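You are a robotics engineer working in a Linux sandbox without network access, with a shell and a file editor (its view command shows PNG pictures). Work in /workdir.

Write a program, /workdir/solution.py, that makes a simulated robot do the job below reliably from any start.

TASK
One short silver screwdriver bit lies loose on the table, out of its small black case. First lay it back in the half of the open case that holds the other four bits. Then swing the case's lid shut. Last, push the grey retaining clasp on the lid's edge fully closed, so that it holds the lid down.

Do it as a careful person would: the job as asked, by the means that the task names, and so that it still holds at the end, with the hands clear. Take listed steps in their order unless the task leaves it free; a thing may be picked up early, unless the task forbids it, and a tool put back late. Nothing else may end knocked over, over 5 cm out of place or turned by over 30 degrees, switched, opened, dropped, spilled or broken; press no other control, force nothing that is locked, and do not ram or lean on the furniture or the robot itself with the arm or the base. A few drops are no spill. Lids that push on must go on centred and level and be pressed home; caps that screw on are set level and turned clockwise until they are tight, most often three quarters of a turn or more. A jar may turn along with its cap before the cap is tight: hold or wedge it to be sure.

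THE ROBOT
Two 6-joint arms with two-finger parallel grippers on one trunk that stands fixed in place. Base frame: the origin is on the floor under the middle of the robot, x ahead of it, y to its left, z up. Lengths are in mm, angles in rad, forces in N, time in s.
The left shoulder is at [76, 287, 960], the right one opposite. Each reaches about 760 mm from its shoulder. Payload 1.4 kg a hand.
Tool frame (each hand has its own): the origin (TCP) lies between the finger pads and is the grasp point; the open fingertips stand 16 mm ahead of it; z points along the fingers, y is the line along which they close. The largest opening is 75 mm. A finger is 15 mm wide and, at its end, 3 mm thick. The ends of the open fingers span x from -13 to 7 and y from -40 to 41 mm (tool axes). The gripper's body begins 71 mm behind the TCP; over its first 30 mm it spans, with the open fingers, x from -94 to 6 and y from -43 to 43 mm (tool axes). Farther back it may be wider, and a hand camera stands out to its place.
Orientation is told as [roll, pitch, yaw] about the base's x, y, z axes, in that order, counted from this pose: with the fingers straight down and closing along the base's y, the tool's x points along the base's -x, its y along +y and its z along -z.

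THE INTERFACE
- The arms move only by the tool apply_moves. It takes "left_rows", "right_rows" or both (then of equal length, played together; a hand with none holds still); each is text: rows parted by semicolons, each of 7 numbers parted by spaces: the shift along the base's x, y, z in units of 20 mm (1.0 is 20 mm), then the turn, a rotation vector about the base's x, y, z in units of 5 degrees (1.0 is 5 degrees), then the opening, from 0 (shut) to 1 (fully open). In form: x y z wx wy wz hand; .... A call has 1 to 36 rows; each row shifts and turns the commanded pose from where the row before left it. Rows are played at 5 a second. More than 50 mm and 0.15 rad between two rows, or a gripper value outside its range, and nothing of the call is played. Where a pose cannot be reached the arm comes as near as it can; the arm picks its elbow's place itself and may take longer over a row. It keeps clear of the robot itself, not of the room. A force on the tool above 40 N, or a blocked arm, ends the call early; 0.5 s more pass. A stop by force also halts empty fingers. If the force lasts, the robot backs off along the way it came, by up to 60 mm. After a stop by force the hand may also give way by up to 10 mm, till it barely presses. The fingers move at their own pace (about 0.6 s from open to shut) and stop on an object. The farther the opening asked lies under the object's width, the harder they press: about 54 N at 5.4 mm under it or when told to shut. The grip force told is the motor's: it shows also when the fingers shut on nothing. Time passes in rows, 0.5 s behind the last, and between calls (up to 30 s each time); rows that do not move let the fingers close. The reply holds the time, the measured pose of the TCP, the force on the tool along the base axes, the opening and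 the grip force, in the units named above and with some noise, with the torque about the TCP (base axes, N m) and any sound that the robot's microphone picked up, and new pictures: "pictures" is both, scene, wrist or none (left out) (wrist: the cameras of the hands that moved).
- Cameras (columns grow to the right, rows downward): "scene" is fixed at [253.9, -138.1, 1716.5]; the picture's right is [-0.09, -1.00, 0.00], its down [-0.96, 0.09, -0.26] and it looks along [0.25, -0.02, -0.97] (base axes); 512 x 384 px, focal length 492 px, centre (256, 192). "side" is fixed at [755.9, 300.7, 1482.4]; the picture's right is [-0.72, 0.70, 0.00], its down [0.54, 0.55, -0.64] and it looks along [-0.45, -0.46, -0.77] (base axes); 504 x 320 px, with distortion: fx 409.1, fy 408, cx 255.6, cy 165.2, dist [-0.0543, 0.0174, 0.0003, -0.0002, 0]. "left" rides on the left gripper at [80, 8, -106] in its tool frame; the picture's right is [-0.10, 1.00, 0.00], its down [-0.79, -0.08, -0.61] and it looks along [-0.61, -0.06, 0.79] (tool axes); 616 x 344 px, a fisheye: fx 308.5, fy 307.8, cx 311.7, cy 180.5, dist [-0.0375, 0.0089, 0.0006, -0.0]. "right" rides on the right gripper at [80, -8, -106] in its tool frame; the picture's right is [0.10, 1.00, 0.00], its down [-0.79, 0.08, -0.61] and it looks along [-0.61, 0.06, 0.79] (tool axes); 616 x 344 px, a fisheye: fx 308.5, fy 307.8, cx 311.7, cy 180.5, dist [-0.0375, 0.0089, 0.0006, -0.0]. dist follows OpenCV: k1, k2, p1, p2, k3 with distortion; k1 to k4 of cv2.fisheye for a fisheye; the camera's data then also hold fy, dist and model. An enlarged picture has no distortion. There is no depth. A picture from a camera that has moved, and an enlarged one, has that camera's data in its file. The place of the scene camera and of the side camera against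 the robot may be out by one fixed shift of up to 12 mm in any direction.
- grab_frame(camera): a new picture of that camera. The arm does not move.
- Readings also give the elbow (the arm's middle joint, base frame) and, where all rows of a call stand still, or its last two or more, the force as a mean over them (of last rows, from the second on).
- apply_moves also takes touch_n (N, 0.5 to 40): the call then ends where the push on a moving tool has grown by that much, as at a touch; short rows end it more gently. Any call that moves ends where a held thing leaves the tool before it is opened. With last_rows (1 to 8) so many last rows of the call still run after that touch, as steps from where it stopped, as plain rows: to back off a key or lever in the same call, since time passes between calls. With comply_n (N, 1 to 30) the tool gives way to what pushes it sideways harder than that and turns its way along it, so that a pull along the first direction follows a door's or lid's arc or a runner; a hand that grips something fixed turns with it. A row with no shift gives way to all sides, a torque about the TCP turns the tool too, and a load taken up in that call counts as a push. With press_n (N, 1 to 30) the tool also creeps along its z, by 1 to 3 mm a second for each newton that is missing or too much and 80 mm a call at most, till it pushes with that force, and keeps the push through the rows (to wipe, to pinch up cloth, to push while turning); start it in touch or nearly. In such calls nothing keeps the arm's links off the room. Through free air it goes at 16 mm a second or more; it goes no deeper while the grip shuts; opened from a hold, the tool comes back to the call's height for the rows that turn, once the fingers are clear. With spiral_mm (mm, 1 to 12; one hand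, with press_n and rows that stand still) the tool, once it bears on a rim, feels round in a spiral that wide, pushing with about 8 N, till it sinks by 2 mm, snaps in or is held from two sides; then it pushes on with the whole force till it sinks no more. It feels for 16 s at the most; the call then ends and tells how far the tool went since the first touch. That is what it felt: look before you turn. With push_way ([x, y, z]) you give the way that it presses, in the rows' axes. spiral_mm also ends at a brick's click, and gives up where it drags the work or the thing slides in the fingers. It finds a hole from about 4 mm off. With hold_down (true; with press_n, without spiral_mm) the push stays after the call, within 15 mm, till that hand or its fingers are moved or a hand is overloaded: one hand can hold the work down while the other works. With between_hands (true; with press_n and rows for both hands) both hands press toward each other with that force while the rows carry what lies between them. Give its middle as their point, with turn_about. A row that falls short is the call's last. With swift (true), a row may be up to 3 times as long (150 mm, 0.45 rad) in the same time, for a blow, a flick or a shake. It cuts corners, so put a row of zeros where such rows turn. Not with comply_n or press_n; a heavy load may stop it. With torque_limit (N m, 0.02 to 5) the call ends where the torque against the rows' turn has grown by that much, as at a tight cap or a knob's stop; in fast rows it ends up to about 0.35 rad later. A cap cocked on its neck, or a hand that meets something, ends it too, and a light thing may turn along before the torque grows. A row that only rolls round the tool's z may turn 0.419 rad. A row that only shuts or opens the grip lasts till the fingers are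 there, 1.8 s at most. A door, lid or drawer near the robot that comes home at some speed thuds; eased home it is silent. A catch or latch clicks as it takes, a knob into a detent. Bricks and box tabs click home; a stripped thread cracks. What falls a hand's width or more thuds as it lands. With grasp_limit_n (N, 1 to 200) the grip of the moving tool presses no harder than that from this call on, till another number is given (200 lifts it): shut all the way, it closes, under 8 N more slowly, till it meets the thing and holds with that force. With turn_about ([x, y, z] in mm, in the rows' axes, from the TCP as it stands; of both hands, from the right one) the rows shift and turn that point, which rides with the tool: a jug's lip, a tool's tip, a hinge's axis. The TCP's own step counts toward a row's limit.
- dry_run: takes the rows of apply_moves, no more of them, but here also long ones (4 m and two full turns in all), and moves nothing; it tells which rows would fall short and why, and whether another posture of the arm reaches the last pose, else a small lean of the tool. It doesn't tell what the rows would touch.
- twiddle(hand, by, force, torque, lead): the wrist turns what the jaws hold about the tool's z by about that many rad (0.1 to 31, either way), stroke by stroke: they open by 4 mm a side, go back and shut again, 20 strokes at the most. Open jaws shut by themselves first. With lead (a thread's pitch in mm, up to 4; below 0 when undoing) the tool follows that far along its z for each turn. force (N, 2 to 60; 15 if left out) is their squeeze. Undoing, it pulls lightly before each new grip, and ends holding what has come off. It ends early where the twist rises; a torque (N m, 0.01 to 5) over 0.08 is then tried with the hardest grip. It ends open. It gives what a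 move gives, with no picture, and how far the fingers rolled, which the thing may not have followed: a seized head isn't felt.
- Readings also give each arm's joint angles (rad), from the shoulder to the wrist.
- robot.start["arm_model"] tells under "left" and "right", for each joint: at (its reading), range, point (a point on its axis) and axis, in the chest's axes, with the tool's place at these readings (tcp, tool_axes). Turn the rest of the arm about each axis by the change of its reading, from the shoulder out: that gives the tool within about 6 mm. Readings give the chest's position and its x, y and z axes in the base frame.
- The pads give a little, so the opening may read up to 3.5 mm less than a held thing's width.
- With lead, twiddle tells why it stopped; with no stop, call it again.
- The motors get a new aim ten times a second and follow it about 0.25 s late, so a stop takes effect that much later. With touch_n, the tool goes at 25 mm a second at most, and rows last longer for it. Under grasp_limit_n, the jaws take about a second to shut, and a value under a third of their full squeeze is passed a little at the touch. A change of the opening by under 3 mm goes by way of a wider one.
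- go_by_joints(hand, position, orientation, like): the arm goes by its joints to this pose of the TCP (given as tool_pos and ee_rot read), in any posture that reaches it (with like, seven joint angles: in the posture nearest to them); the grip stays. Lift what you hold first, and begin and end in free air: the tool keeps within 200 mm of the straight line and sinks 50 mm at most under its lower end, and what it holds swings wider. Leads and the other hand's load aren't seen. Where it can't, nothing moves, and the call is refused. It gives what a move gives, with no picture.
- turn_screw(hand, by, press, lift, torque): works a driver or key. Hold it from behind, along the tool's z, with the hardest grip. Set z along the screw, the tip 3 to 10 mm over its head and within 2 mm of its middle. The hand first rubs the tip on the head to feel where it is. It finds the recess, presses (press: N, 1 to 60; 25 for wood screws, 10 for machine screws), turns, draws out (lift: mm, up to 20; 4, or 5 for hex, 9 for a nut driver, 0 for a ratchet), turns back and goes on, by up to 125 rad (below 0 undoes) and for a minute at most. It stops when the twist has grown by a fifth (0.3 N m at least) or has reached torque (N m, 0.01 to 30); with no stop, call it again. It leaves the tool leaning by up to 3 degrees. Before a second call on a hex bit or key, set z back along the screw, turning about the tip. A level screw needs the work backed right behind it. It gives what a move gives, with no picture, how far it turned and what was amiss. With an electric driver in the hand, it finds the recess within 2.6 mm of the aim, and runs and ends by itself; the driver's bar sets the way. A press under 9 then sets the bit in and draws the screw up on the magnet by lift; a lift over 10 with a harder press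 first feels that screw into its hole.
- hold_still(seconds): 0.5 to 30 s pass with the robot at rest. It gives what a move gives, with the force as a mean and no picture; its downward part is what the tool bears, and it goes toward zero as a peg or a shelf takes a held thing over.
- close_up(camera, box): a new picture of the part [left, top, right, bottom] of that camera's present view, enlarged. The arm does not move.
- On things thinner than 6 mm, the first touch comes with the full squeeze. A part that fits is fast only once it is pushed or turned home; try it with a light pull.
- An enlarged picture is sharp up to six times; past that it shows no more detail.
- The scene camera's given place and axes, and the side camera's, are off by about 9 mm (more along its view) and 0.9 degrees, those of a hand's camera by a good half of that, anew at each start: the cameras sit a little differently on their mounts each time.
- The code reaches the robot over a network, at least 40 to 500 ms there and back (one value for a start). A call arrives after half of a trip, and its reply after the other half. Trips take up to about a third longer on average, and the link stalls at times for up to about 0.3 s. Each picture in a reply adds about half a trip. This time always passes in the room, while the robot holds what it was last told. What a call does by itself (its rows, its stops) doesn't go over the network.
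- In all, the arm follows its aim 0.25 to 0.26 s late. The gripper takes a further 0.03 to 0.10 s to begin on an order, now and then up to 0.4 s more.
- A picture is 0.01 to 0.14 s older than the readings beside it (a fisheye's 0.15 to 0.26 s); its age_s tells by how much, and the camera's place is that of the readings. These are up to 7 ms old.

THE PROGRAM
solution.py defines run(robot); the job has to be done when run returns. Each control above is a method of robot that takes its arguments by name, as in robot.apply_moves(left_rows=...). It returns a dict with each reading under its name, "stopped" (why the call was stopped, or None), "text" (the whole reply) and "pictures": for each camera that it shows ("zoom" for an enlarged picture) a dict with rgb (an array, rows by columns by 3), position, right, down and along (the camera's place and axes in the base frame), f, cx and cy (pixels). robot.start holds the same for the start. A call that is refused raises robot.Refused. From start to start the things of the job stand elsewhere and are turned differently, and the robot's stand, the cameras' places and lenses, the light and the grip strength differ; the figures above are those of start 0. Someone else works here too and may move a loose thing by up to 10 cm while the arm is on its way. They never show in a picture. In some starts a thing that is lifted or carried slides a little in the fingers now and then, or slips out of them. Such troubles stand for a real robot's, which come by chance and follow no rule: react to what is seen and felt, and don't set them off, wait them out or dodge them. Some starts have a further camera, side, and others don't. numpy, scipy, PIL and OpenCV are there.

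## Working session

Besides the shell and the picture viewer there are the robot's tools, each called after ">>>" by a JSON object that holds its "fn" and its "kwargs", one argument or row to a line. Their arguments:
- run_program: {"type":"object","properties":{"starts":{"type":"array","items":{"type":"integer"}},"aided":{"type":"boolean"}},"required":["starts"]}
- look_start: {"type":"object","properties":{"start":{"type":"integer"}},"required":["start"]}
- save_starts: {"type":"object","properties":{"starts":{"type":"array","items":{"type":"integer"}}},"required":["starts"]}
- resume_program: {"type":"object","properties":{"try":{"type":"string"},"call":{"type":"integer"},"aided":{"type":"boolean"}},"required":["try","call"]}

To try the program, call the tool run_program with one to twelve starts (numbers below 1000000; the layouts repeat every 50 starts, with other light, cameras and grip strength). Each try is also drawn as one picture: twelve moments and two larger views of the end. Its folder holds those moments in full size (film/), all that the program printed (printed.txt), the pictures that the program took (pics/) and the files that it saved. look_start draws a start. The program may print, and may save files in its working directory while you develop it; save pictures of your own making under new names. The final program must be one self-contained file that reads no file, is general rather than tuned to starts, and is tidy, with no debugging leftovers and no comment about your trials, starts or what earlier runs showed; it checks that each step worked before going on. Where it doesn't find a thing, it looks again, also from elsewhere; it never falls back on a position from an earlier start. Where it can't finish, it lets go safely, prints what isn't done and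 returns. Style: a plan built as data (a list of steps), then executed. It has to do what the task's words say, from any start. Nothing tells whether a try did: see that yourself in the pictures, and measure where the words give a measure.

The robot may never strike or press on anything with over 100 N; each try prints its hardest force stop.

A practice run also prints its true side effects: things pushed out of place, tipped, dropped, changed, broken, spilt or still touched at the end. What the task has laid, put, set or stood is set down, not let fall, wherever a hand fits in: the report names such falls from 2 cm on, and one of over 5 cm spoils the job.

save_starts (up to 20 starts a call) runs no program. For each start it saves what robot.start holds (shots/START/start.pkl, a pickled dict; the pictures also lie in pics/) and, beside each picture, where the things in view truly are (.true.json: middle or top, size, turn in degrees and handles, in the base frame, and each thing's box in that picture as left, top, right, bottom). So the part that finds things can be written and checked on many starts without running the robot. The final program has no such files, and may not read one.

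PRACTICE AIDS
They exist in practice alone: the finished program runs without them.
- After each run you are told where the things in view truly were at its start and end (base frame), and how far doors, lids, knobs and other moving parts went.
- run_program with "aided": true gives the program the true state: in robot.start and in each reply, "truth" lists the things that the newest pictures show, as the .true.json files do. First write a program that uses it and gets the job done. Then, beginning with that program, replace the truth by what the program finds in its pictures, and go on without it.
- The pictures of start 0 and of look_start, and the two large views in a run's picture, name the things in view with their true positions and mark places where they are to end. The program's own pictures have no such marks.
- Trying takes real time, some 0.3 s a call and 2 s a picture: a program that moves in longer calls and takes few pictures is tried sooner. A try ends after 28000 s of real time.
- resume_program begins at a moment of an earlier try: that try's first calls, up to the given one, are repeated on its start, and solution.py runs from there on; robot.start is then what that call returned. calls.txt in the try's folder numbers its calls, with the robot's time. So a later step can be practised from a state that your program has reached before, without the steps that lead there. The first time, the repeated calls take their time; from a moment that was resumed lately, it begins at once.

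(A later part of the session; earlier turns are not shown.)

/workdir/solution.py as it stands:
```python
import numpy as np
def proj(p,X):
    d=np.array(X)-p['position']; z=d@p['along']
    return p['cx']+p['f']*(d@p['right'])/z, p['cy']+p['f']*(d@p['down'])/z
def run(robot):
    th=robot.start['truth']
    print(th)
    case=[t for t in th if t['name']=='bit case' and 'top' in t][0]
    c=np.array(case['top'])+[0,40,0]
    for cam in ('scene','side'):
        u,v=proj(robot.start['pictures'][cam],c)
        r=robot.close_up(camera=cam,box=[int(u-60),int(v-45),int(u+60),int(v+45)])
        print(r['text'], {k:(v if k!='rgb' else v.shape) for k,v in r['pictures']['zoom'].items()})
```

>>> {"fn": "run_program", "kwargs": {
  "starts": [0],
  "aided": true
}}

```text
start 0: the program ran to its end; ended at 0 s after 2 calls; force stops 0; side effects: none; picture: runs/004_start0/film.png
truly, at the start (base frame, mm): narrow slotted bit middle [567.0, -169.0, 803.0], turned -10.0 degrees; bit case top [550.0, 0.0, 803.0], turned -90.0 degrees; bit case lid middle [550.0, 69.0, 805.0], turned to -0.0 degrees (shut 180.0, open 0.0); bit case clasp middle [550.0, 114.0, 815.0], turned to -0.0 degrees (shut 90.0, open 0.0); small cross-head bit middle [535.0, 0.0, 807.0], turned -90.0 degrees; wide slotted bit middle [550.0, 0.0, 807.0], turned -90.0 degrees; bit case middle [550.0, -2.0, 809.0], turned -90.0 degrees; large cross-head bit middle [565.0, 0.0, 807.0], turned -90.0 degrees; hex bit middle [580.0, 0.0, 807.0], turned -90.0 degrees
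truly, at the end (base frame, mm): narrow slotted bit middle [567.0, -169.0, 803.0], turned -10.0 degrees; bit case top [550.0, 0.0, 803.0], turned -90.0 degrees; bit case lid middle [550.0, 69.0, 805.0], turned to -0.0 degrees (shut 180.0, open 0.0); bit case clasp middle [550.0, 114.0, 815.0], turned to -0.0 degrees (shut 90.0, open 0.0); small cross-head bit middle [535.0, 0.0, 807.0], turned -90.0 degrees; wide slotted bit middle [550.0, 0.0, 807.0], turned -90.0 degrees; bit case middle [550.0, -2.0, 809.0], turned -90.0 degrees; large cross-head bit middle [565.0, 0.0, 807.0], turned -90.0 degrees; hex bit middle [580.0, 0.0, 807.0], turned -90.0 degrees
truly, parts that move: bit case lid turns from 180 (shut) to 0 (open) degrees: -0 at the start, -0 to -0 on the way, -0 at the end; bit case clasp turns from 90 (shut) to 0 (open) degrees: -0 at the start, -0 to -0 on the way, -0 at the end
[{'name': 'narrow slotted bit', 'centre': [567.0, -169.0, 803.0], 'size': [50.0, 7.0, 6.0], 'yaw': -10.0, 'tilt': 0, 'foot_top_z': [800.0, 806.0]}, {'name': 'bit case', 'top': [550.0, 0.0, 803.0], 'size': [56.0, 96.0], 'yaw': -90.0}, {'name': 'bit case lid', 'centre': [550.0, 69.0, 805.0], 'handles': [[550.0, 102.0, 816.0]], 'moves': 'turns', 'axis': [1.0, 0.0, 0.0], 'pivot': [550.0, 34.0, 818.0], 'now': -0.0, 'shut_open': [180.0, 0.0]}, {'name': 'bit case clasp', 'centre': [550.0, 114.0, 815.0], 'handles': [[550.0, 123.0, 815.0]], 'moves': 'turns', 'axis': [1.0, 0.0, 0.0], 'pivot': [550.0, 103.0, 815.0], 'now': -0.0, 'shut_open': [90.0, 0.0]}, {'name': 'small cross-head bit', 'centre': [535.0, 0.0, 807.0], 'size': [50.0, 7.0, 6.0], 'yaw': -90.0, 'tilt': 0, 'foot_top_z': [804.0, 810.0]}, {'name': 'wide slotted bit', 'centre': [550.0, 0.0, 807.0], 'size': [50.0, 7.0, 6.0], 'yaw':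 -90.0, 'tilt': 0, 'foot_top_z': [804.0, 810.0]}, {'name': 'bit case', 'centre': [550.0, -2.0, 809.0], 'size': [70.0, 105.0, 18.0], 'yaw': -90.0, 'tilt': 0, 'foot_top_z': [800.0, 818.0]}, {'name': 'large cross-head bit', 'centre': [565.0, 0.0, 807.0], 'size': [50.0, 7.0, 6.0], 'yaw': -90.0, 'tilt': 0, 'foot_top_z': [804.0, 810.0]}, {'name': 'hex bit', 'centre': [580.0, 0.0, 807.0], 'size': [50.0, 7.0, 6.0], 'yaw': -90.0, 'tilt': 0, 'foot_top_z': [804.0, 810.0]}]
4.27 times; it has an f, cx and cy of its own {'position': array([ 253.9, -138.1, 1716.5]), 'right': array([-0.0918, -0.9958,  0.    ]), 'down': array([-0.9626,  0.0887, -0.2559]), 'along': array([ 0.2548, -0.0235, -0.9667]), 'f': 2099.5, 'cx': 708.3, 'cy': 273.1, 'age_s': 0.022, 'rgb': (384, 512, 3)}
3.49 times; it has an f, cx and cy of its own {'position': array([ 755.9,  300.7, 1482.4]), 'right': array([-0.7161,  0.698 ,  0.    ]), 'down': array([ 0.5377,  0.5516, -0.6376]), 'along': array([-0.4451, -0.4566, -0.7704]), 'f': 1428.0, 'cx': 321.0, 'cy': -188.5, 'age_s': 0.023, 'rgb': (319, 504, 3)}
```

```bash
cd /workdir; ls -R runs/004_start0; cat runs/004_start0/calls.txt; python3 -c "
import cv2,glob,numpy as np
f=sorted(glob.glob('runs/004_start0/pics/*zoom*.png'));print(f)
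a=[cv2.resize(cv2.imread(x),None,fx=2,fy=2,interpolation=cv2.INTER_CUBIC) for x in f]
a=[np.pad(x,((0,768-x.shape[0]),(0,0),(0,0))) for x in a]
im=np.hstack(a); im=(255*(im/255.)**0.6).astype('uint8')
cv2.imwrite('m.png',im)"
```

```text
runs/004_start0:
calls.txt
film
film.png
pics
printed.txt
solution.py

runs/004_start0/film:
00_0s.png
01_0s.png
02_0s.png
03_0s.png
04_0s.png
05_0s.png
06_0s.png
07_0s.png
08_0s.png
09_0s.png
10_0s.png
11_0s.png

runs/004_start0/pics:
000_left.json
000_left.png
000_right.json
000_right.png
000_scene.json
000_scene.png
000_side.json
000_side.png
001_zoom.json
001_zoom.png
002_zoom.json
002_zoom.png
1 0.1 s close_up
2 0.2 s close_up
['runs/004_start0/pics/001_zoom.png', 'runs/004_start0/pics/002_zoom.png']
```

View /workdir/m.png

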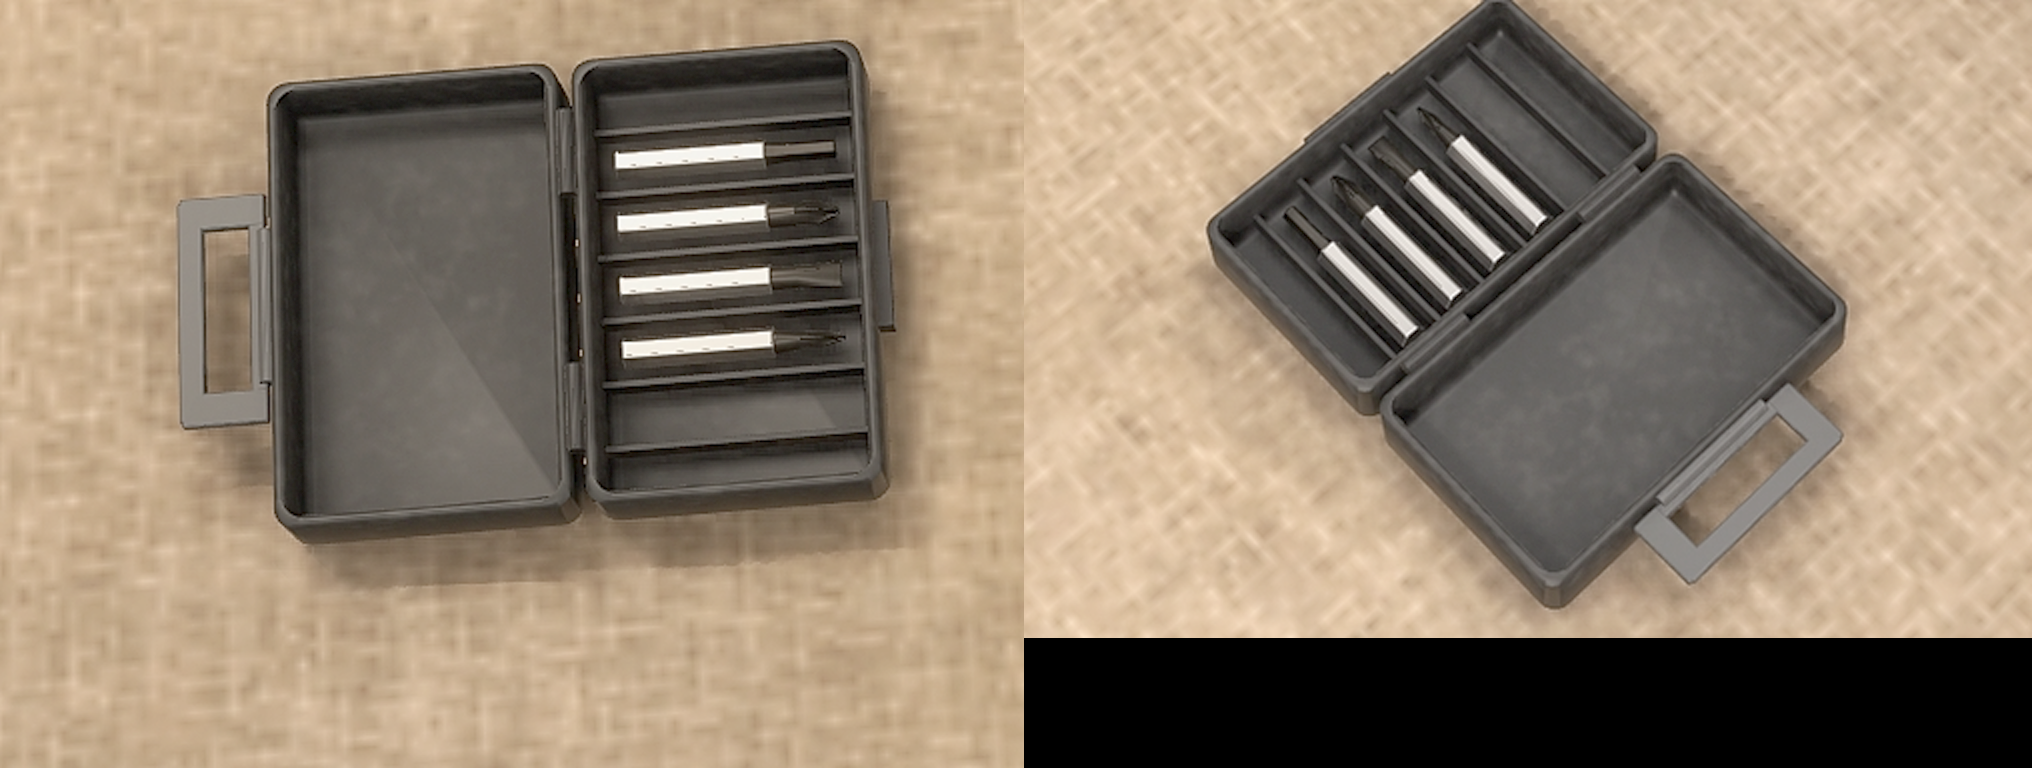

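View /workdir/runs/004_start0/film.png

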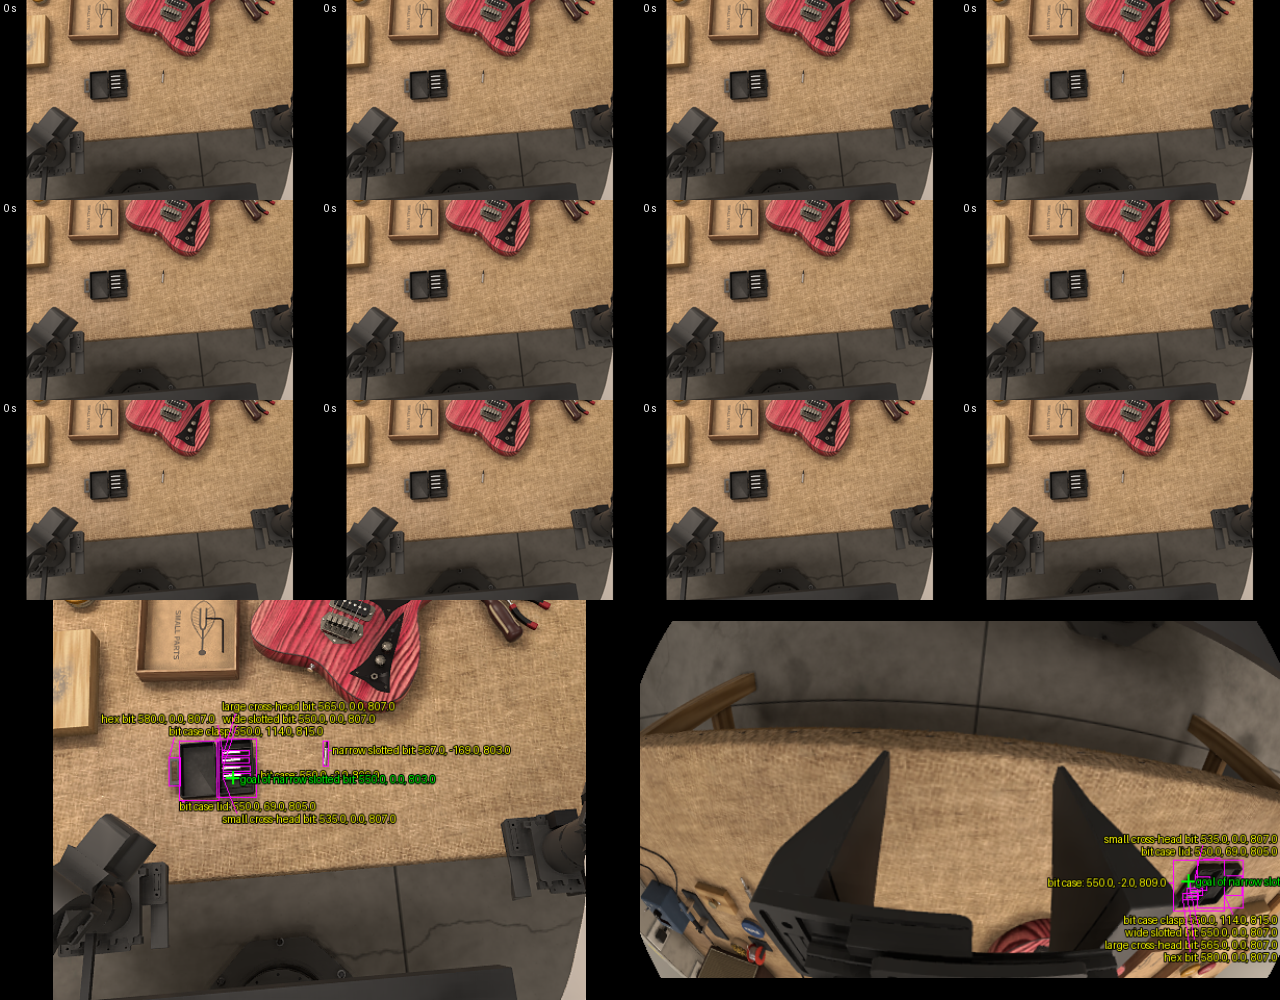

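```bash
cd /workdir; mkdir -p dev
cat > dev/lib0.py <<'E'
import numpy as np, pickle
from scipy.spatial.transform import Rotation as Rot
R0=np.diag([-1.,1,-1])
def rpy(r,p,y): return Rot.from_euler('xyz',[r,p,y]).as_matrix()@R0
def rv(v): return Rot.from_rotvec(v).as_matrix()
def lg(R): return Rot.from_matrix(R).as_rotvec()
LOG=[]
class Arm:
    def __init__(s,robot,side):
        s.robot=robot; s.side=side; s.read(robot.start); s.cp=s.p.copy(); s.cR=s.R.copy(); s.g=min(1,s.open/75)
    def read(s,r):
        s.r=r; s.p=np.array(r[s.side+'_tool_pos']); s.R=rpy(*r[s.side+'_ee_rot']); s.open=r[s.side+'_opening']; s.f=np.array(r[s.side+'_contact_force']); s.q=np.array(r[s.side+'_joint angles'])
    def rows(s,p,R,g,step=30,turn=0.12):
        d=p-s.cp; w=lg(R@s.cR.T); n=int(max(1,np.ceil(np.linalg.norm(d)/step),np.ceil(np.linalg.norm(w)/turn)))
        s.cp=np.array(p,float); s.cR=R; s.g=g
        return [np.r_[d/n/20,np.degrees(w)/n/5,g]]*n
    def play(s,rows,**k):
        for i in range(0,len(rows),36):
            r=s.robot.apply_moves(**{s.side+'_rows':';'.join(' '.join('%.5f'%x for x in row) for row in rows[i:i+36])},**k)
        s.read(r); LOG.append(dict(side=s.side,cp=s.cp.copy(),cR=s.cR.copy(),r=r))
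        print(s.side,'t %.1f'%r['t'],'cmd',np.round(s.cp,1),'err',np.round(s.p-s.cp,1),'rot',np.round(np.degrees(lg(s.R@s.cR.T)),1),'f',s.f,'open',s.open,r['stopped'])
        return r
    def go(s,p=None,R=None,g=None,step=30,**k):
        return s.play(s.rows(s.cp if p is None else np.array(p,float),s.cR if R is None else R,s.g if g is None else g,step),**k)
def proj(p,X):
    d=np.array(X,float)-p['position']; x,y,z=d@p['right'],d@p['down'],d@p['along']
    if p.get('model')=='fisheye':
        r=np.hypot(x,y); t=np.arctan2(r,z); k=p['dist']; td=t*(1+k[0]*t**2+k[1]*t**4+k[2]*t**6+k[3]*t**8)
        return p['cx']+p['f']*td*x/r,p['cy']+p['fy']*td*y/r
    return p['cx']+p['f']*x/z, p['cy']+p['f']*y/z
def zoom(robot,cam,box):
    r=robot.close_up(camera=cam,box=[int(b) for b in box]); LOG.append(dict(zoom=cam,box=box,r=r)); return r
def save(): pickle.dump(LOG,open('log.pkl','wb'))
E
cat > dev/e1.py <<'E'
def run(robot):
    A=Arm(robot,'right'); d=np.radians
    A.go([400,-200,950],rpy(0,0,d(45)))
    A.go(); A.go()
    for i in range(6): A.go(A.cp+[2,0,0])
    for i in range(8): A.go(A.cp+[-2,0,0])
    for i in range(6): A.go(A.cp+[0,0,2])
    for i in range(8): A.go(A.cp+[0,0,-2])
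    r=A.go([450,-10,880],rpy(0,0,d(90)),pictures='both')
    print(r['text'])
    zoom(robot,'right',[160,60,460,230])
    u,v=proj(robot.start['pictures']['side'],A.p); zoom(robot,'side',[u-80,v-60,u+80,v+40])
    r=A.go([450,-10,860],g=0,pictures='wrist')
    zoom(robot,'right',[260,100,380,170])
    zoom(robot,'right',[160,60,460,230])
    u,v=proj(robot.start['pictures']['side'],A.p); zoom(robot,'side',[u-80,v-60,u+80,v+40])
    print(robot.dry_run(right_rows='5 3 -1 0 0 0 0')['text'])
    save()
E
cat dev/lib0.py dev/e1.py > solution.py
```

```text
(no output)
```

>>> {"fn": "run_program", "kwargs": {
  "starts": [16]
}}

```text
start 16: the program ran to its end; ended at 32 s after 39 calls; force stops 0; side effects: none; picture: runs/005_start16/film.png
truly, at the start (base frame, mm): narrow slotted bit middle [287.0, -63.0, 803.0], turned -166.0 degrees; bit case top [450.0, 0.0, 803.0], turned -90.0 degrees; bit case lid middle [450.0, 69.0, 805.0], turned to -0.0 degrees (shut 180.0, open 0.0); bit case clasp middle [450.0, 114.0, 815.0], turned to -0.0 degrees (shut 90.0, open 0.0); small cross-head bit middle [435.0, 0.0, 807.0], turned -90.0 degrees; wide slotted bit middle [450.0, 0.0, 807.0], turned -90.0 degrees; bit case middle [450.0, -2.0, 809.0], turned -90.0 degrees; large cross-head bit middle [465.0, 0.0, 807.0], turned -90.0 degrees; hex bit middle [480.0, 0.0, 807.0], turned -90.0 degrees; ash test board middle [640.0, 320.0, 821.0], turned 0.0 degrees; guitar tone knob middle [620.0, -283.0, 853.0], turned to 150.0 degrees (shut 0.0, open 300.0)
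truly, at the end (base frame, mm): narrow slotted bit middle [287.0, -63.0, 803.0], turned -166.0 degrees; bit case top [450.0, 0.0, 803.0], turned -90.0 degrees; bit case lid middle [450.0, 69.0, 805.0], turned to -0.0 degrees (shut 180.0, open 0.0); bit case clasp middle [450.0, 114.0, 815.0], turned to -0.0 degrees (shut 90.0, open 0.0); wide slotted bit middle [450.0, 0.0, 807.0], turned -90.0 degrees; bit case middle [450.0, -2.0, 809.0], turned -90.0 degrees; small cross-head bit middle [435.0, 0.0, 807.0], turned -90.0 degrees; large cross-head bit middle [465.0, 0.0, 807.0], turned -90.0 degrees; hex bit middle [480.0, 0.0, 807.0], turned -90.0 degrees; hex key middle [731.0, 29.0, 806.0], turned -90.0 degrees; guitar tone knob middle [620.0, -283.0, 853.0], turned to 150.0 degrees (shut 0.0, open 300.0); parts tray middle [772.0, 74.0, 820.0], turned -93.0 degrees; guitar volume knob middle [648.0, -299.0, 853.0], turned to 0.0 degrees (shut 0.0, open 300.0); pickup selector switch middle [677.0, -313.0, 858.0], turned to -28.0 degrees (shut -28.0, open 28.0); ash test board middle [640.0, 320.0, 821.0], turned 0.0 degrees
truly, parts that move: bit case lid turns from 180 (shut) to 0 (open) degrees: -0 at the start, -0 to -0 on the way, -0 at the end; bit case clasp turns from 90 (shut) to 0 (open) degrees: -0 at the start, -0 to -0 on the way, -0 at the end; guitar tone knob turns from 0 (shut) to 300 (open) degrees: 150 at the start, 150 to 150 on the way, 150 at the end; guitar volume knob turns from 0 (shut) to 300 (open) degrees: 0 at the start, 0 to 0 on the way, 0 at the end; pickup selector switch turns from -28 (shut) to 28 (open) degrees: -28 at the start, -28 to -28 on the way, -28 at the end
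 -0.7 -2.2] open 75.0 None
right t 17.8 cmd [ 396. -200.  956.] err [-1.  -1.2 -6. ] rot [-0.1  0.7  0.1] f [ 3.5  1.1 -0.9] open 75.0 None
right t 18.6 cmd [ 396. -200.  958.] err [-1.4 -1.6 -6.9] rot [-0.2  0.8  0.1] f [ 2.8  0.5 -1.9] open 75.0 None
right t 19.5 cmd [ 396. -200.  960.] err [-0.4 -1.3 -5. ] rot [-0.2  0.6  0.1] f [-0.3 -1.2 -1.9] open 75.0 None
right t 20.3 cmd [ 396. -200.  962.] err [-0.9 -1.5 -4.9] rot [-0.1  0.6  0.1] f [ 0.  -0.9 -2.2] open 75.0 None
right t 21.1 cmd [ 396. -200.  960.] err [-0.5 -1.3 -2.9] rot [-0.   0.5  0. ] f [2.8 1.5 0.7] open 75.0 None
right t 22.0 cmd [ 396. -200.  958.] err [ 0.1 -0.9 -1.5] rot [-0.   0.4  0. ] f [4.  0.8 1.1] open 75.0 None
right t 22.8 cmd [ 396. -200.  956.] err [-0.1 -1.4 -3. ] rot [-0.   0.4  0. ] f [5.9 1.9 1.8] open 75.0 None
right t 23.6 cmd [ 396. -200.  954.] err [-0.4 -0.9 -3.2] rot [-0.   0.5 -0. ] f [3.2 1.6 0.7] open 75.0 None
right t 24.5 cmd [ 396. -200.  952.] err [ 0.3 -0.8 -1.5] rot [-0.1  0.3  0. ] f [2.9 0.8 1.6] open 75.0 None
right t 25.3 cmd [ 396. -200.  950.] err [-0.3 -0.5 -2.7] rot [-0.   0.4  0. ] f [4.  1.  1.5] open 75.0 None
right t 26.1 cmd [ 396. -200.  948.] err [ 0.6 -1.  -1.9] rot [-0.   0.3  0. ] f [3.7 0.5 2.5] open 75.0 None
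right t 27.0 cmd [ 396. -200.  946.] err [-0.2 -1.2 -2.7] rot [-0.   0.4  0. ] f [4.2 1.4 0.5] open 75.0 None
right t 29.1 cmd [450. -10. 880.] err [-1.2 -2.9  2.7] rot [ 0.9 -0.9 -0.5] f [-7.6 -5.5 -0.1] open 75.0 None
t: 29.1
left_tool_pos: [283.6, 176.8, 1033.4]
left_ee_rot: [-0.016, -0.012, 0.0]
left_contact_force: [-0.8, -0.2, -0.3]
left_moment: [0.01, -0.05, -0.01]
left_opening: 75.2
left_grip_force: 0.0
left_joint angles: [0.426, 0.089, 0.0, 1.517, 1.518, 1.562, 0.426]
left_elbow: [100.2, 283.2, 1224.9]
right_tool_pos: [448.8, -12.9, 882.7]
right_ee_rot: [-0.016, -0.016, 1.562]
right_contact_force: [-7.6, -5.5, -0.1]
right_moment: [0.05, -0.04, -0.07]
right_opening: 75.0
right_grip_force: 0.0
right_joint angles: [0.703, 1.127, 0.0, 0.48, 1.511, 1.569, -0.859]
right_elbow: [257.8, -132.2, 1074.0]
right joints allow a turn about the tool's z of: [0.0, -1.047]
chest position: [0.1, 0.0, 960.1]
chest axes: [[1.0, 0.0, 0.0], [0.0, 1.0, 0.0], [0.0, 0.0, 1.0]]
right t 31.0 cmd [450. -10. 860.] err [-2.3 -2.3 -2.8] rot [-0.2  0.4 -0.2] f [-0.5 -0.9 -0.9] open 0.0 None
right hand would fall short: row 1 (row 1: joint 4 at its end (1 is at the shoulder); short by 113.0 mm and 0.0 rad; no clear posture reaches the last pose from here)
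```

```bash
cd /workdir; head -22 runs/005_start16/printed.txt; ls runs/005_start16 runs/005_start16/pics; cat > dev/mo.py <<'E'
import cv2,sys,numpy as np
# mo.py cols scale gamma files...
cols=int(sys.argv[1]); sc=float(sys.argv[2]); g=float(sys.argv[3])
a=[]
for f in sys.argv[4:]:
    x=cv2.imread(f); x=(255*(x/255.)**g).astype('uint8'); x=cv2.resize(x,None,fx=sc,fy=sc,interpolation=cv2.INTER_CUBIC if sc>1 else cv2.INTER_AREA)
    p=f.split('/'); cv2.putText(x,(p[1][:14]+' ' if len(p)>2 else '')+p[-1][:-4],(3,14),0,0.45,(0,255,0),1); a.append(x)
H=max(x.shape[0] for x in a); W=max(x.shape[1] for x in a)
a=[np.pad(x,((0,H-x.shape[0]),(0,W-x.shape[1]),(0,0))) for x in a]
while len(a)%cols: a.append(a[0]*0)
cv2.imwrite('/workdir/m.png',np.vstack([np.hstack(a[i:i+cols]) for i in range(0,len(a),cols)]))
E
python3 dev/mo.py 3 1 0.7 $(ls runs/005_start16/pics/*.png | grep -v 000_)
```

```text
right t 2.0 cmd [ 400. -200.  950.] err [-3.8 -0.3  1.3] rot [ 0.   0.2 -0.3] f [ 1.3  1.6 -0.2] open 75.0 None
right t 2.8 cmd [ 400. -200.  950.] err [-3.6 -0.2  1.1] rot [ 0.   0.2 -0.2] f [-2.5 -1.  -1. ] open 75.0 None
right t 3.7 cmd [ 400. -200.  950.] err [-3.5 -0.2  1.1] rot [ 0.   0.2 -0.2] f [-4.  -0.4 -1.2] open 75.0 None
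right t 4.5 cmd [ 402. -200.  950.] err [-3.5 -0.2  1.5] rot [ 0.2 -0.  -0.2] f [-7.  -1.4 -2.5] open 75.0 None
right t 5.3 cmd [ 404. -200.  950.] err [-2.3  0.5  0.9] rot [ 0.2 -0.2 -0.2] f [-4.5 -1.2 -1.9] open 75.0 None
right t 6.2 cmd [ 406. -200.  950.] err [-1.6  0.3  1.4] rot [ 0.3 -0.3 -0.2] f [-5.1 -1.4 -1.6] open 75.0 None
right t 7.0 cmd [ 408. -200.  950.] err [-1.9  0.3  1. ] rot [ 0.2 -0.2 -0.2] f [-9.3 -1.6 -2.5] open 75.0 None
right t 7.8 cmd [ 410. -200.  950.] err [-1.5  0.4  0.4] rot [ 0.2 -0.2 -0.2] f [-5.9 -0.9 -1.4] open 75.0 None
right t 8.7 cmd [ 412. -200.  950.] err [-1.   0.1  1.3] rot [ 0.2 -0.4 -0.2] f [-4.9 -1.5 -1.9] open 75.0 None
right t 9.5 cmd [ 410. -200.  950.] err [1.2 0.2 1.4] rot [ 0.3 -0.4 -0.2] f [5.3 1.7 2.5] open 75.0 None
right t 10.3 cmd [ 408. -200.  950.] err [1.2 0.3 0. ] rot [ 0.2 -0.  -0.1] f [5.2 1.8 2.4] open 75.0 None
right t 11.2 cmd [ 406. -200.  950.] err [-0.1 -0.7 -3.4] rot [-0.2  0.6 -0.1] f [5.3 2.2 1.8] open 75.0 None
right t 12.0 cmd [ 404. -200.  950.] err [ 0.3 -0.8 -3.4] rot [-0.1  0.6 -0. ] f [4.9 1.7 1.4] open 75.0 None
right t 12.8 cmd [ 402. -200.  950.] err [ 0.2 -1.  -3.7] rot [-0.1  0.7 -0. ] f [6.7 2.1 2.3] open 75.0 None
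right t 13.7 cmd [ 400. -200.  950.] err [-0.4 -2.  -3.5] rot [-0.1  0.6 -0. ] f [6.1 0.5 1. ] open 75.0 None
right t 14.5 cmd [ 398. -200.  950.] err [ 0.2 -1.8 -3.2] rot [-0.1  0.6 -0. ] f [ 4.7  0.4 -0.3] open 75.0 None
right t 15.3 cmd [ 396. -200.  950.] err [-0.1 -1.6 -3.3] rot [-0.2  0.7  0.1] f [5.  1.2 0.7] open 75.0 None
right t 16.2 cmd [ 396. -200.  952.] err [-0.3 -1.8 -4.4] rot [-0.2  0.6  0.1] f [2.9 0.5 0.8] open 75.0 None
right t 17.0 cmd [ 396. -200.  954.] err [-1.3 -1.5 -6.2] rot [-0.1  0.9  0.1] f [ 0.  -0.7 -2.2] open 75.0 None
right t 17.8 cmd [ 396. -200.  956.] err [-1.  -1.2 -6. ] rot [-0.1  0.7  0.1] f [ 3.5  1.1 -0.9] open 75.0 None
right t 18.6 cmd [ 396. -200.  958.] err [-1.4 -1.6 -6.9] rot [-0.2  0.8  0.1] f [ 2.8  0.5 -1.9] open 75.0 None
right t 19.5 cmd [ 396. -200.  960.] err [-0.4 -1.3 -5. ] rot [-0.2  0.6  0.1] f [-0.3 -1.2 -1.9] open 75.0 None
runs/005_start16:
calls.txt
film
film.png
log.pkl
pics
printed.txt
solution.py

runs/005_start16/pics:
000_left.json
000_left.png
000_right.json
000_right.png
000_scene.json
000_scene.png
000_side.json
000_side.png
036_right.json
036_right.png
036_scene.json
036_scene.png
037_zoom.json
037_zoom.png
038_zoom.json
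038_zoom.png
039_right.json
039_right.png
040_zoom.json
040_zoom.png
041_zoom.json
041_zoom.png
042_zoom.json
042_zoom.png
```

View /workdir/m.png

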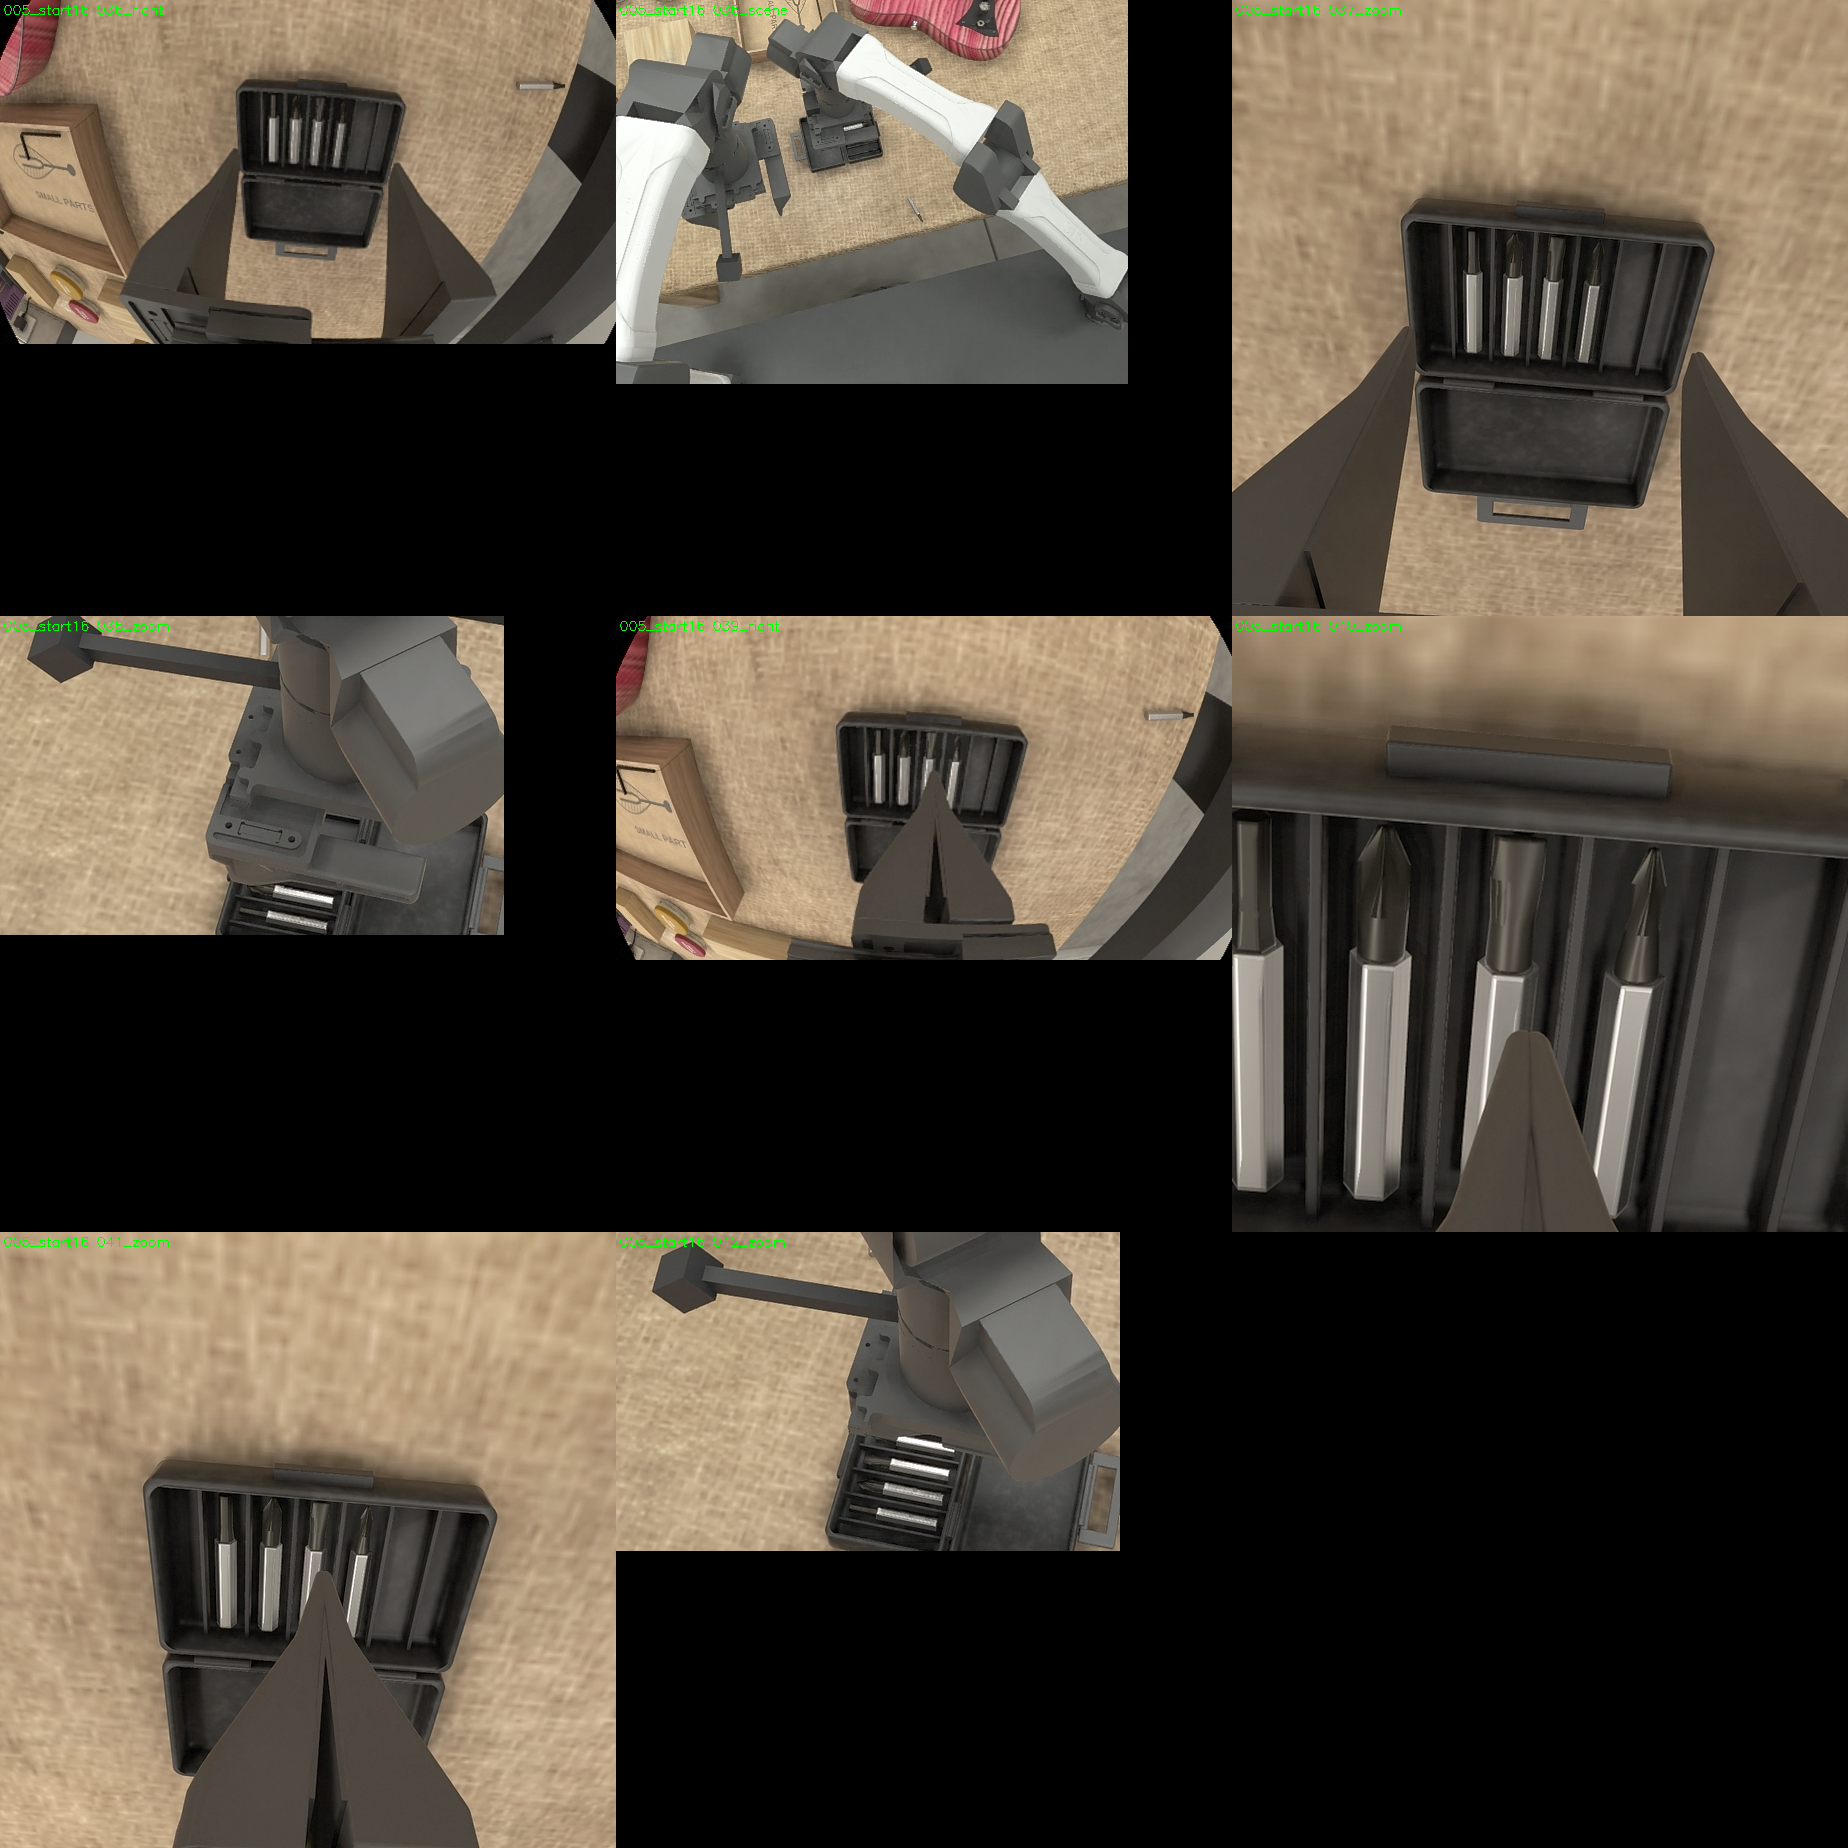

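```bash
cd /workdir; cat >> dev/lib0.py <<'E'
class Kin:
    def __init__(s,st,side):
        m=st['arm_model'][side]; k=[i for i,a in enumerate(m['axis']) if np.linalg.norm(a)>0.5]; s.k=k
        s.at=np.array(m['at'])[k]; s.lim=np.array(m['range'])[k]; C=np.array(st['chest axes']).T; c=np.array(st['chest position'])
        s.pt=np.array(m['point'])[k]@C.T+c; s.ax=np.array(m['axis'])[k]@C.T; s.ax/=np.linalg.norm(s.ax,axis=1)[:,None]
        s.tcp=C@np.array(m['tcp'])+c; s.Rt=Rot.from_matrix(C@np.array(m['tool_axes']).T).as_matrix()
    def fk(s,q):
        R=np.eye(3); t=np.zeros(3); P=[];A=[]
        for a,p,d in zip(s.ax,s.pt,q-s.at):
            P.append(R@p+t); A.append(R@a); Q=rv(a*d); t=t+R@(p-Q@p); R=R@Q
        p=R@s.tcp+t; P=np.array(P);A=np.array(A)
        return p,R@s.Rt,np.vstack([np.cross(A,p-P).T,A.T]),P
    def ik(s,p,R,q=None):
        q=s.at.copy() if q is None else q.copy(); W=np.array([1,1,1,200,200,200.])
        for i in range(60):
            pp,RR,J,_=s.fk(q); e=np.r_[p-pp,lg(R@RR.T)]*W; J=J*W[:,None]
            if np.linalg.norm(e)<0.05: break
            d=J.T@np.linalg.solve(J@J.T+25*np.eye(6),e); d*=min(1,0.4/np.abs(d).max())
            q=np.clip(q+d,s.lim[:,0],s.lim[:,1])
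        return q,np.linalg.norm(e)
E
cat > dev/t1.py <<'E'
exec(open('dev/lib0.py').read())
np.set_printoptions(precision=2,suppress=True)
st=pickle.load(open('shots/16/start.pkl','rb')); K=Kin(st,'right'); KL=Kin(st,'left'); d=np.radians
print(K.ik(np.array([448.8,-12.9,882.7]),rpy(-0.016,-0.016,1.562)))
for pos in ([520,50,822],[520,0,822],[470,50,822],[420,-50,822]):
  for yaw in (90,-90):
    for tx,ty in ((0,0),(10,-10),(15,-15),(20,-20),(0,-25),(0,-35),(25,0),(25,-25)):
        R=rv(d([tx,ty,0]))@rpy(0,0,d(yaw)); q,e=K.ik(np.array(pos,float),R)
        if yaw==90: print(pos,yaw,tx,ty,q,round(e,1))
for pos in ([569,-161,816],[287,-63,816],[428,-325,816],[497,-23,816],[382,40,816]):
  az=np.degrees(np.arctan2(pos[1]+300,pos[0]-60))
  for dy in (-90,0,90):
    for t in (0,10,20):
        R=rv(d(t)*np.array([np.sin(d(az)),-np.cos(d(az)),0]))@rpy(0,0,d(az+dy)); q,e=K.ik(np.array(pos,float),R)
        if e<1 and q[2]>0.4: print(pos,dy,t,q,round(e,1)); break
E
python3 dev/t1.py
```

```text
(array([ 0.7 ,  1.13,  0.49,  1.51,  1.57, -0.86]), np.float64(0.003956978478107409))
[520, 50, 822] 90 0 0 [ 0.71  1.48  0.07  1.54  1.57 -0.87] 70.3
[520, 50, 822] 90 10 -10 [ 0.7   1.28  0.43  1.17  1.55 -0.87] 20.9
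[520, 50, 822] 90 15 -15 [ 0.7   1.19  0.63  0.95  1.54 -0.87] 0.0
[520, 50, 822] 90 20 -20 [ 0.7   1.    1.03  0.62  1.53 -0.86] 0.0
[520, 50, 822] 90 0 -25 [ 0.79  1.42  0.22  1.18  1.88 -0.83] 1.0
[520, 50, 822] 90 0 -35 [ 0.82  1.12  0.89  0.69  2.01 -0.85] 0.0
[520, 50, 822] 90 25 0 [ 0.61  1.48  0.03  1.36  1.22 -0.92] 16.1
[520, 50, 822] 90 25 -25 [ 0.69  0.89  1.28  0.35  1.52 -0.86] 0.0
[520, 0, 822] 90 0 0 [ 0.64  1.39  0.23  1.47  1.57 -0.94] 40.0
[520, 0, 822] 90 10 -10 [ 0.63  1.17  0.64  1.09  1.53 -0.93] 0.0
[520, 0, 822] 90 15 -15 [ 0.63  0.98  1.03  0.77  1.51 -0.94] 0.0
[520, 0, 822] 90 20 -20 [ 0.62  0.86  1.29  0.5   1.49 -0.93] 0.0
[520, 0, 822] 90 0 -25 [ 0.72  1.04  0.97  0.79  1.85 -0.9 ] 0.0
[520, 0, 822] 90 0 -35 [ 0.76  0.94  1.25  0.49  1.98 -0.91] 0.0
[520, 0, 822] 90 25 0 [ 0.53  1.18  0.62  1.11  1.2  -1.  ] 0.0
[520, 0, 822] 90 25 -25 [ 0.61  0.78  1.49  0.26  1.47 -0.93] 0.0
[470, 50, 822] 90 0 0 [ 0.77  1.41  0.18  1.53  1.57 -0.81] 43.4
[470, 50, 822] 90 10 -10 [ 0.76  1.12  0.75  1.03  1.57 -0.81] 0.0
[470, 50, 822] 90 15 -15 [ 0.76  0.95  1.1   0.73  1.56 -0.81] 0.0
[470, 50, 822] 90 20 -20 [ 0.76  0.83  1.34  0.47  1.56 -0.81] 0.0
[470, 50, 822] 90 0 -25 [ 0.86  1.06  0.93  0.85  1.9  -0.76] 0.0
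[470, 50, 822] 90 0 -35 [ 0.9   0.96  1.19  0.58  2.04 -0.77] 0.0
[470, 50, 822] 90 25 0 [ 0.66  1.05  0.88  0.94  1.23 -0.86] 0.0
[470, 50, 822] 90 25 -25 [ 0.76  0.75  1.54  0.23  1.56 -0.8 ] 0.0
[420, -50, 822] 90 0 0 [ 0.69  0.87  1.21  1.06  1.57 -0.89] 0.0
[420, -50, 822] 90 10 -10 [ 0.68  0.64  1.62  0.64  1.54 -0.89] 0.0
[420, -50, 822] 90 15 -15 [ 0.67  0.55  1.79  0.43  1.53 -0.89] 0.0
[420, -50, 822] 90 20 -20 [ 0.66  0.48  1.95  0.22  1.51 -0.89] 0.0
[420, -50, 822] 90 0 -25 [ 0.79  0.62  1.73  0.47  1.88 -0.83] 0.0
[420, -50, 822] 90 0 -35 [ 0.84  0.58  1.89  0.23  2.01 -0.83] 0.0
[420, -50, 822] 90 25 0 [ 0.55  0.64  1.62  0.64  1.2  -0.98] 0.0
[420, -50, 822] 90 25 -25 [ 0.66  0.43  2.09  0.01  1.5  -0.89] 0.0
[569, -161, 816] -90 10 [0.18 0.99 1.03 0.95 1.56 1.48] 0.0
[569, -161, 816] 0 20 [0.27 0.98 1.03 0.78 1.57 0.  ] 0.0
[569, -161, 816] 90 10 [ 0.35  0.99  1.03  0.95  1.59 -1.48] 0.0
[287, -63, 816] -90 0 [0.67 0.41 2.02 0.71 1.57 1.44] 0.0
[287, -63, 816] 0 0 [0.81 0.54 1.81 0.79 1.57 0.  ] 0.0
[287, -63, 816] 90 0 [ 0.94  0.41  2.02  0.71  1.57 -1.44] 0.0
[428, -325, 816] -90 0 [-0.19  0.54  1.82  0.79  1.57  1.45] 0.0
[428, -325, 816] 0 0 [-0.07  0.68  1.58  0.88  1.57  0.  ] 0.0
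[428, -325, 816] 90 0 [ 0.05  0.54  1.82  0.79  1.57 -1.45] 0.0
[497, -23, 816] -90 0 [0.48 1.21 0.59 1.34 1.57 1.49] 0.0
[497, -23, 816] 0 10 [0.57 1.21 0.58 1.18 1.57 0.  ] 0.0
[497, -23, 816] 90 0 [ 0.65  1.21  0.59  1.34  1.57 -1.49] 0.0
[382, 40, 816] -90 0 [0.72 0.9  1.18 1.06 1.57 1.48] 0.0
[382, 40, 816] 0 0 [0.81 1.14 0.72 1.28 1.57 0.  ] 0.0
[382, 40, 816] 90 0 [ 0.91  0.9   1.18  1.06  1.57 -1.48] 0.0
```

```bash
cd /workdir; cat > dev/e2.py <<'E'
def run(robot):
    A=Arm(robot,'right'); B=Arm(robot,'left'); d=np.radians
    c=np.array([450,-15,810.])
    def view(A,yaw,tilt,dist,tgt=c,half=130):
        R=rpy(0,0,d(yaw))@rv([0,d(tilt),0]); 
        look=R@np.array([-0.45,0,0.89]); cam=tgt-look*dist; p=cam-R@np.array([80,0,-106.])
        A.go(p,R,1); r=A.go(pictures='wrist'); u,v=proj(r['pictures'][A.side],tgt)
        zoom(robot,A.side,[u-half,v-half,u+half,min(343,v+half)])
    B.go([300,300,1000])
    A.go([350,-200,950])
    for yaw,t in ((-20,0),(20,10),(90,10),(130,-10),(90,-15)): view(A,yaw,t,230)
    A.go([350,-250,950],rpy(0,0,d(0)))
    for yaw,t in ((-90,10),(-40,0),(10,0),(-90,-15)): view(B,yaw,t,230)
    B.go([350,150,950],rpy(0,0,d(-90)))
    # fingers seen from the side
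    A.go([350,-110,900],rpy(0,0,0),0)
    for yaw,z in ((0,900),(90,900)):
        A.go([350,-110,z],rpy(0,0,d(yaw)),0.15)
        B.go([350,10,900],rv([d(-30),0,0])@rpy(0,0,d(-90))); r=B.go(pictures='wrist'); u,v=proj(r['pictures']['left'],A.p)
        zoom(robot,'left',[u-90,v-70,u+90,v+110])
    save()
E
cat dev/lib0.py dev/e2.py > solution.py
```

```text
(no output)
```

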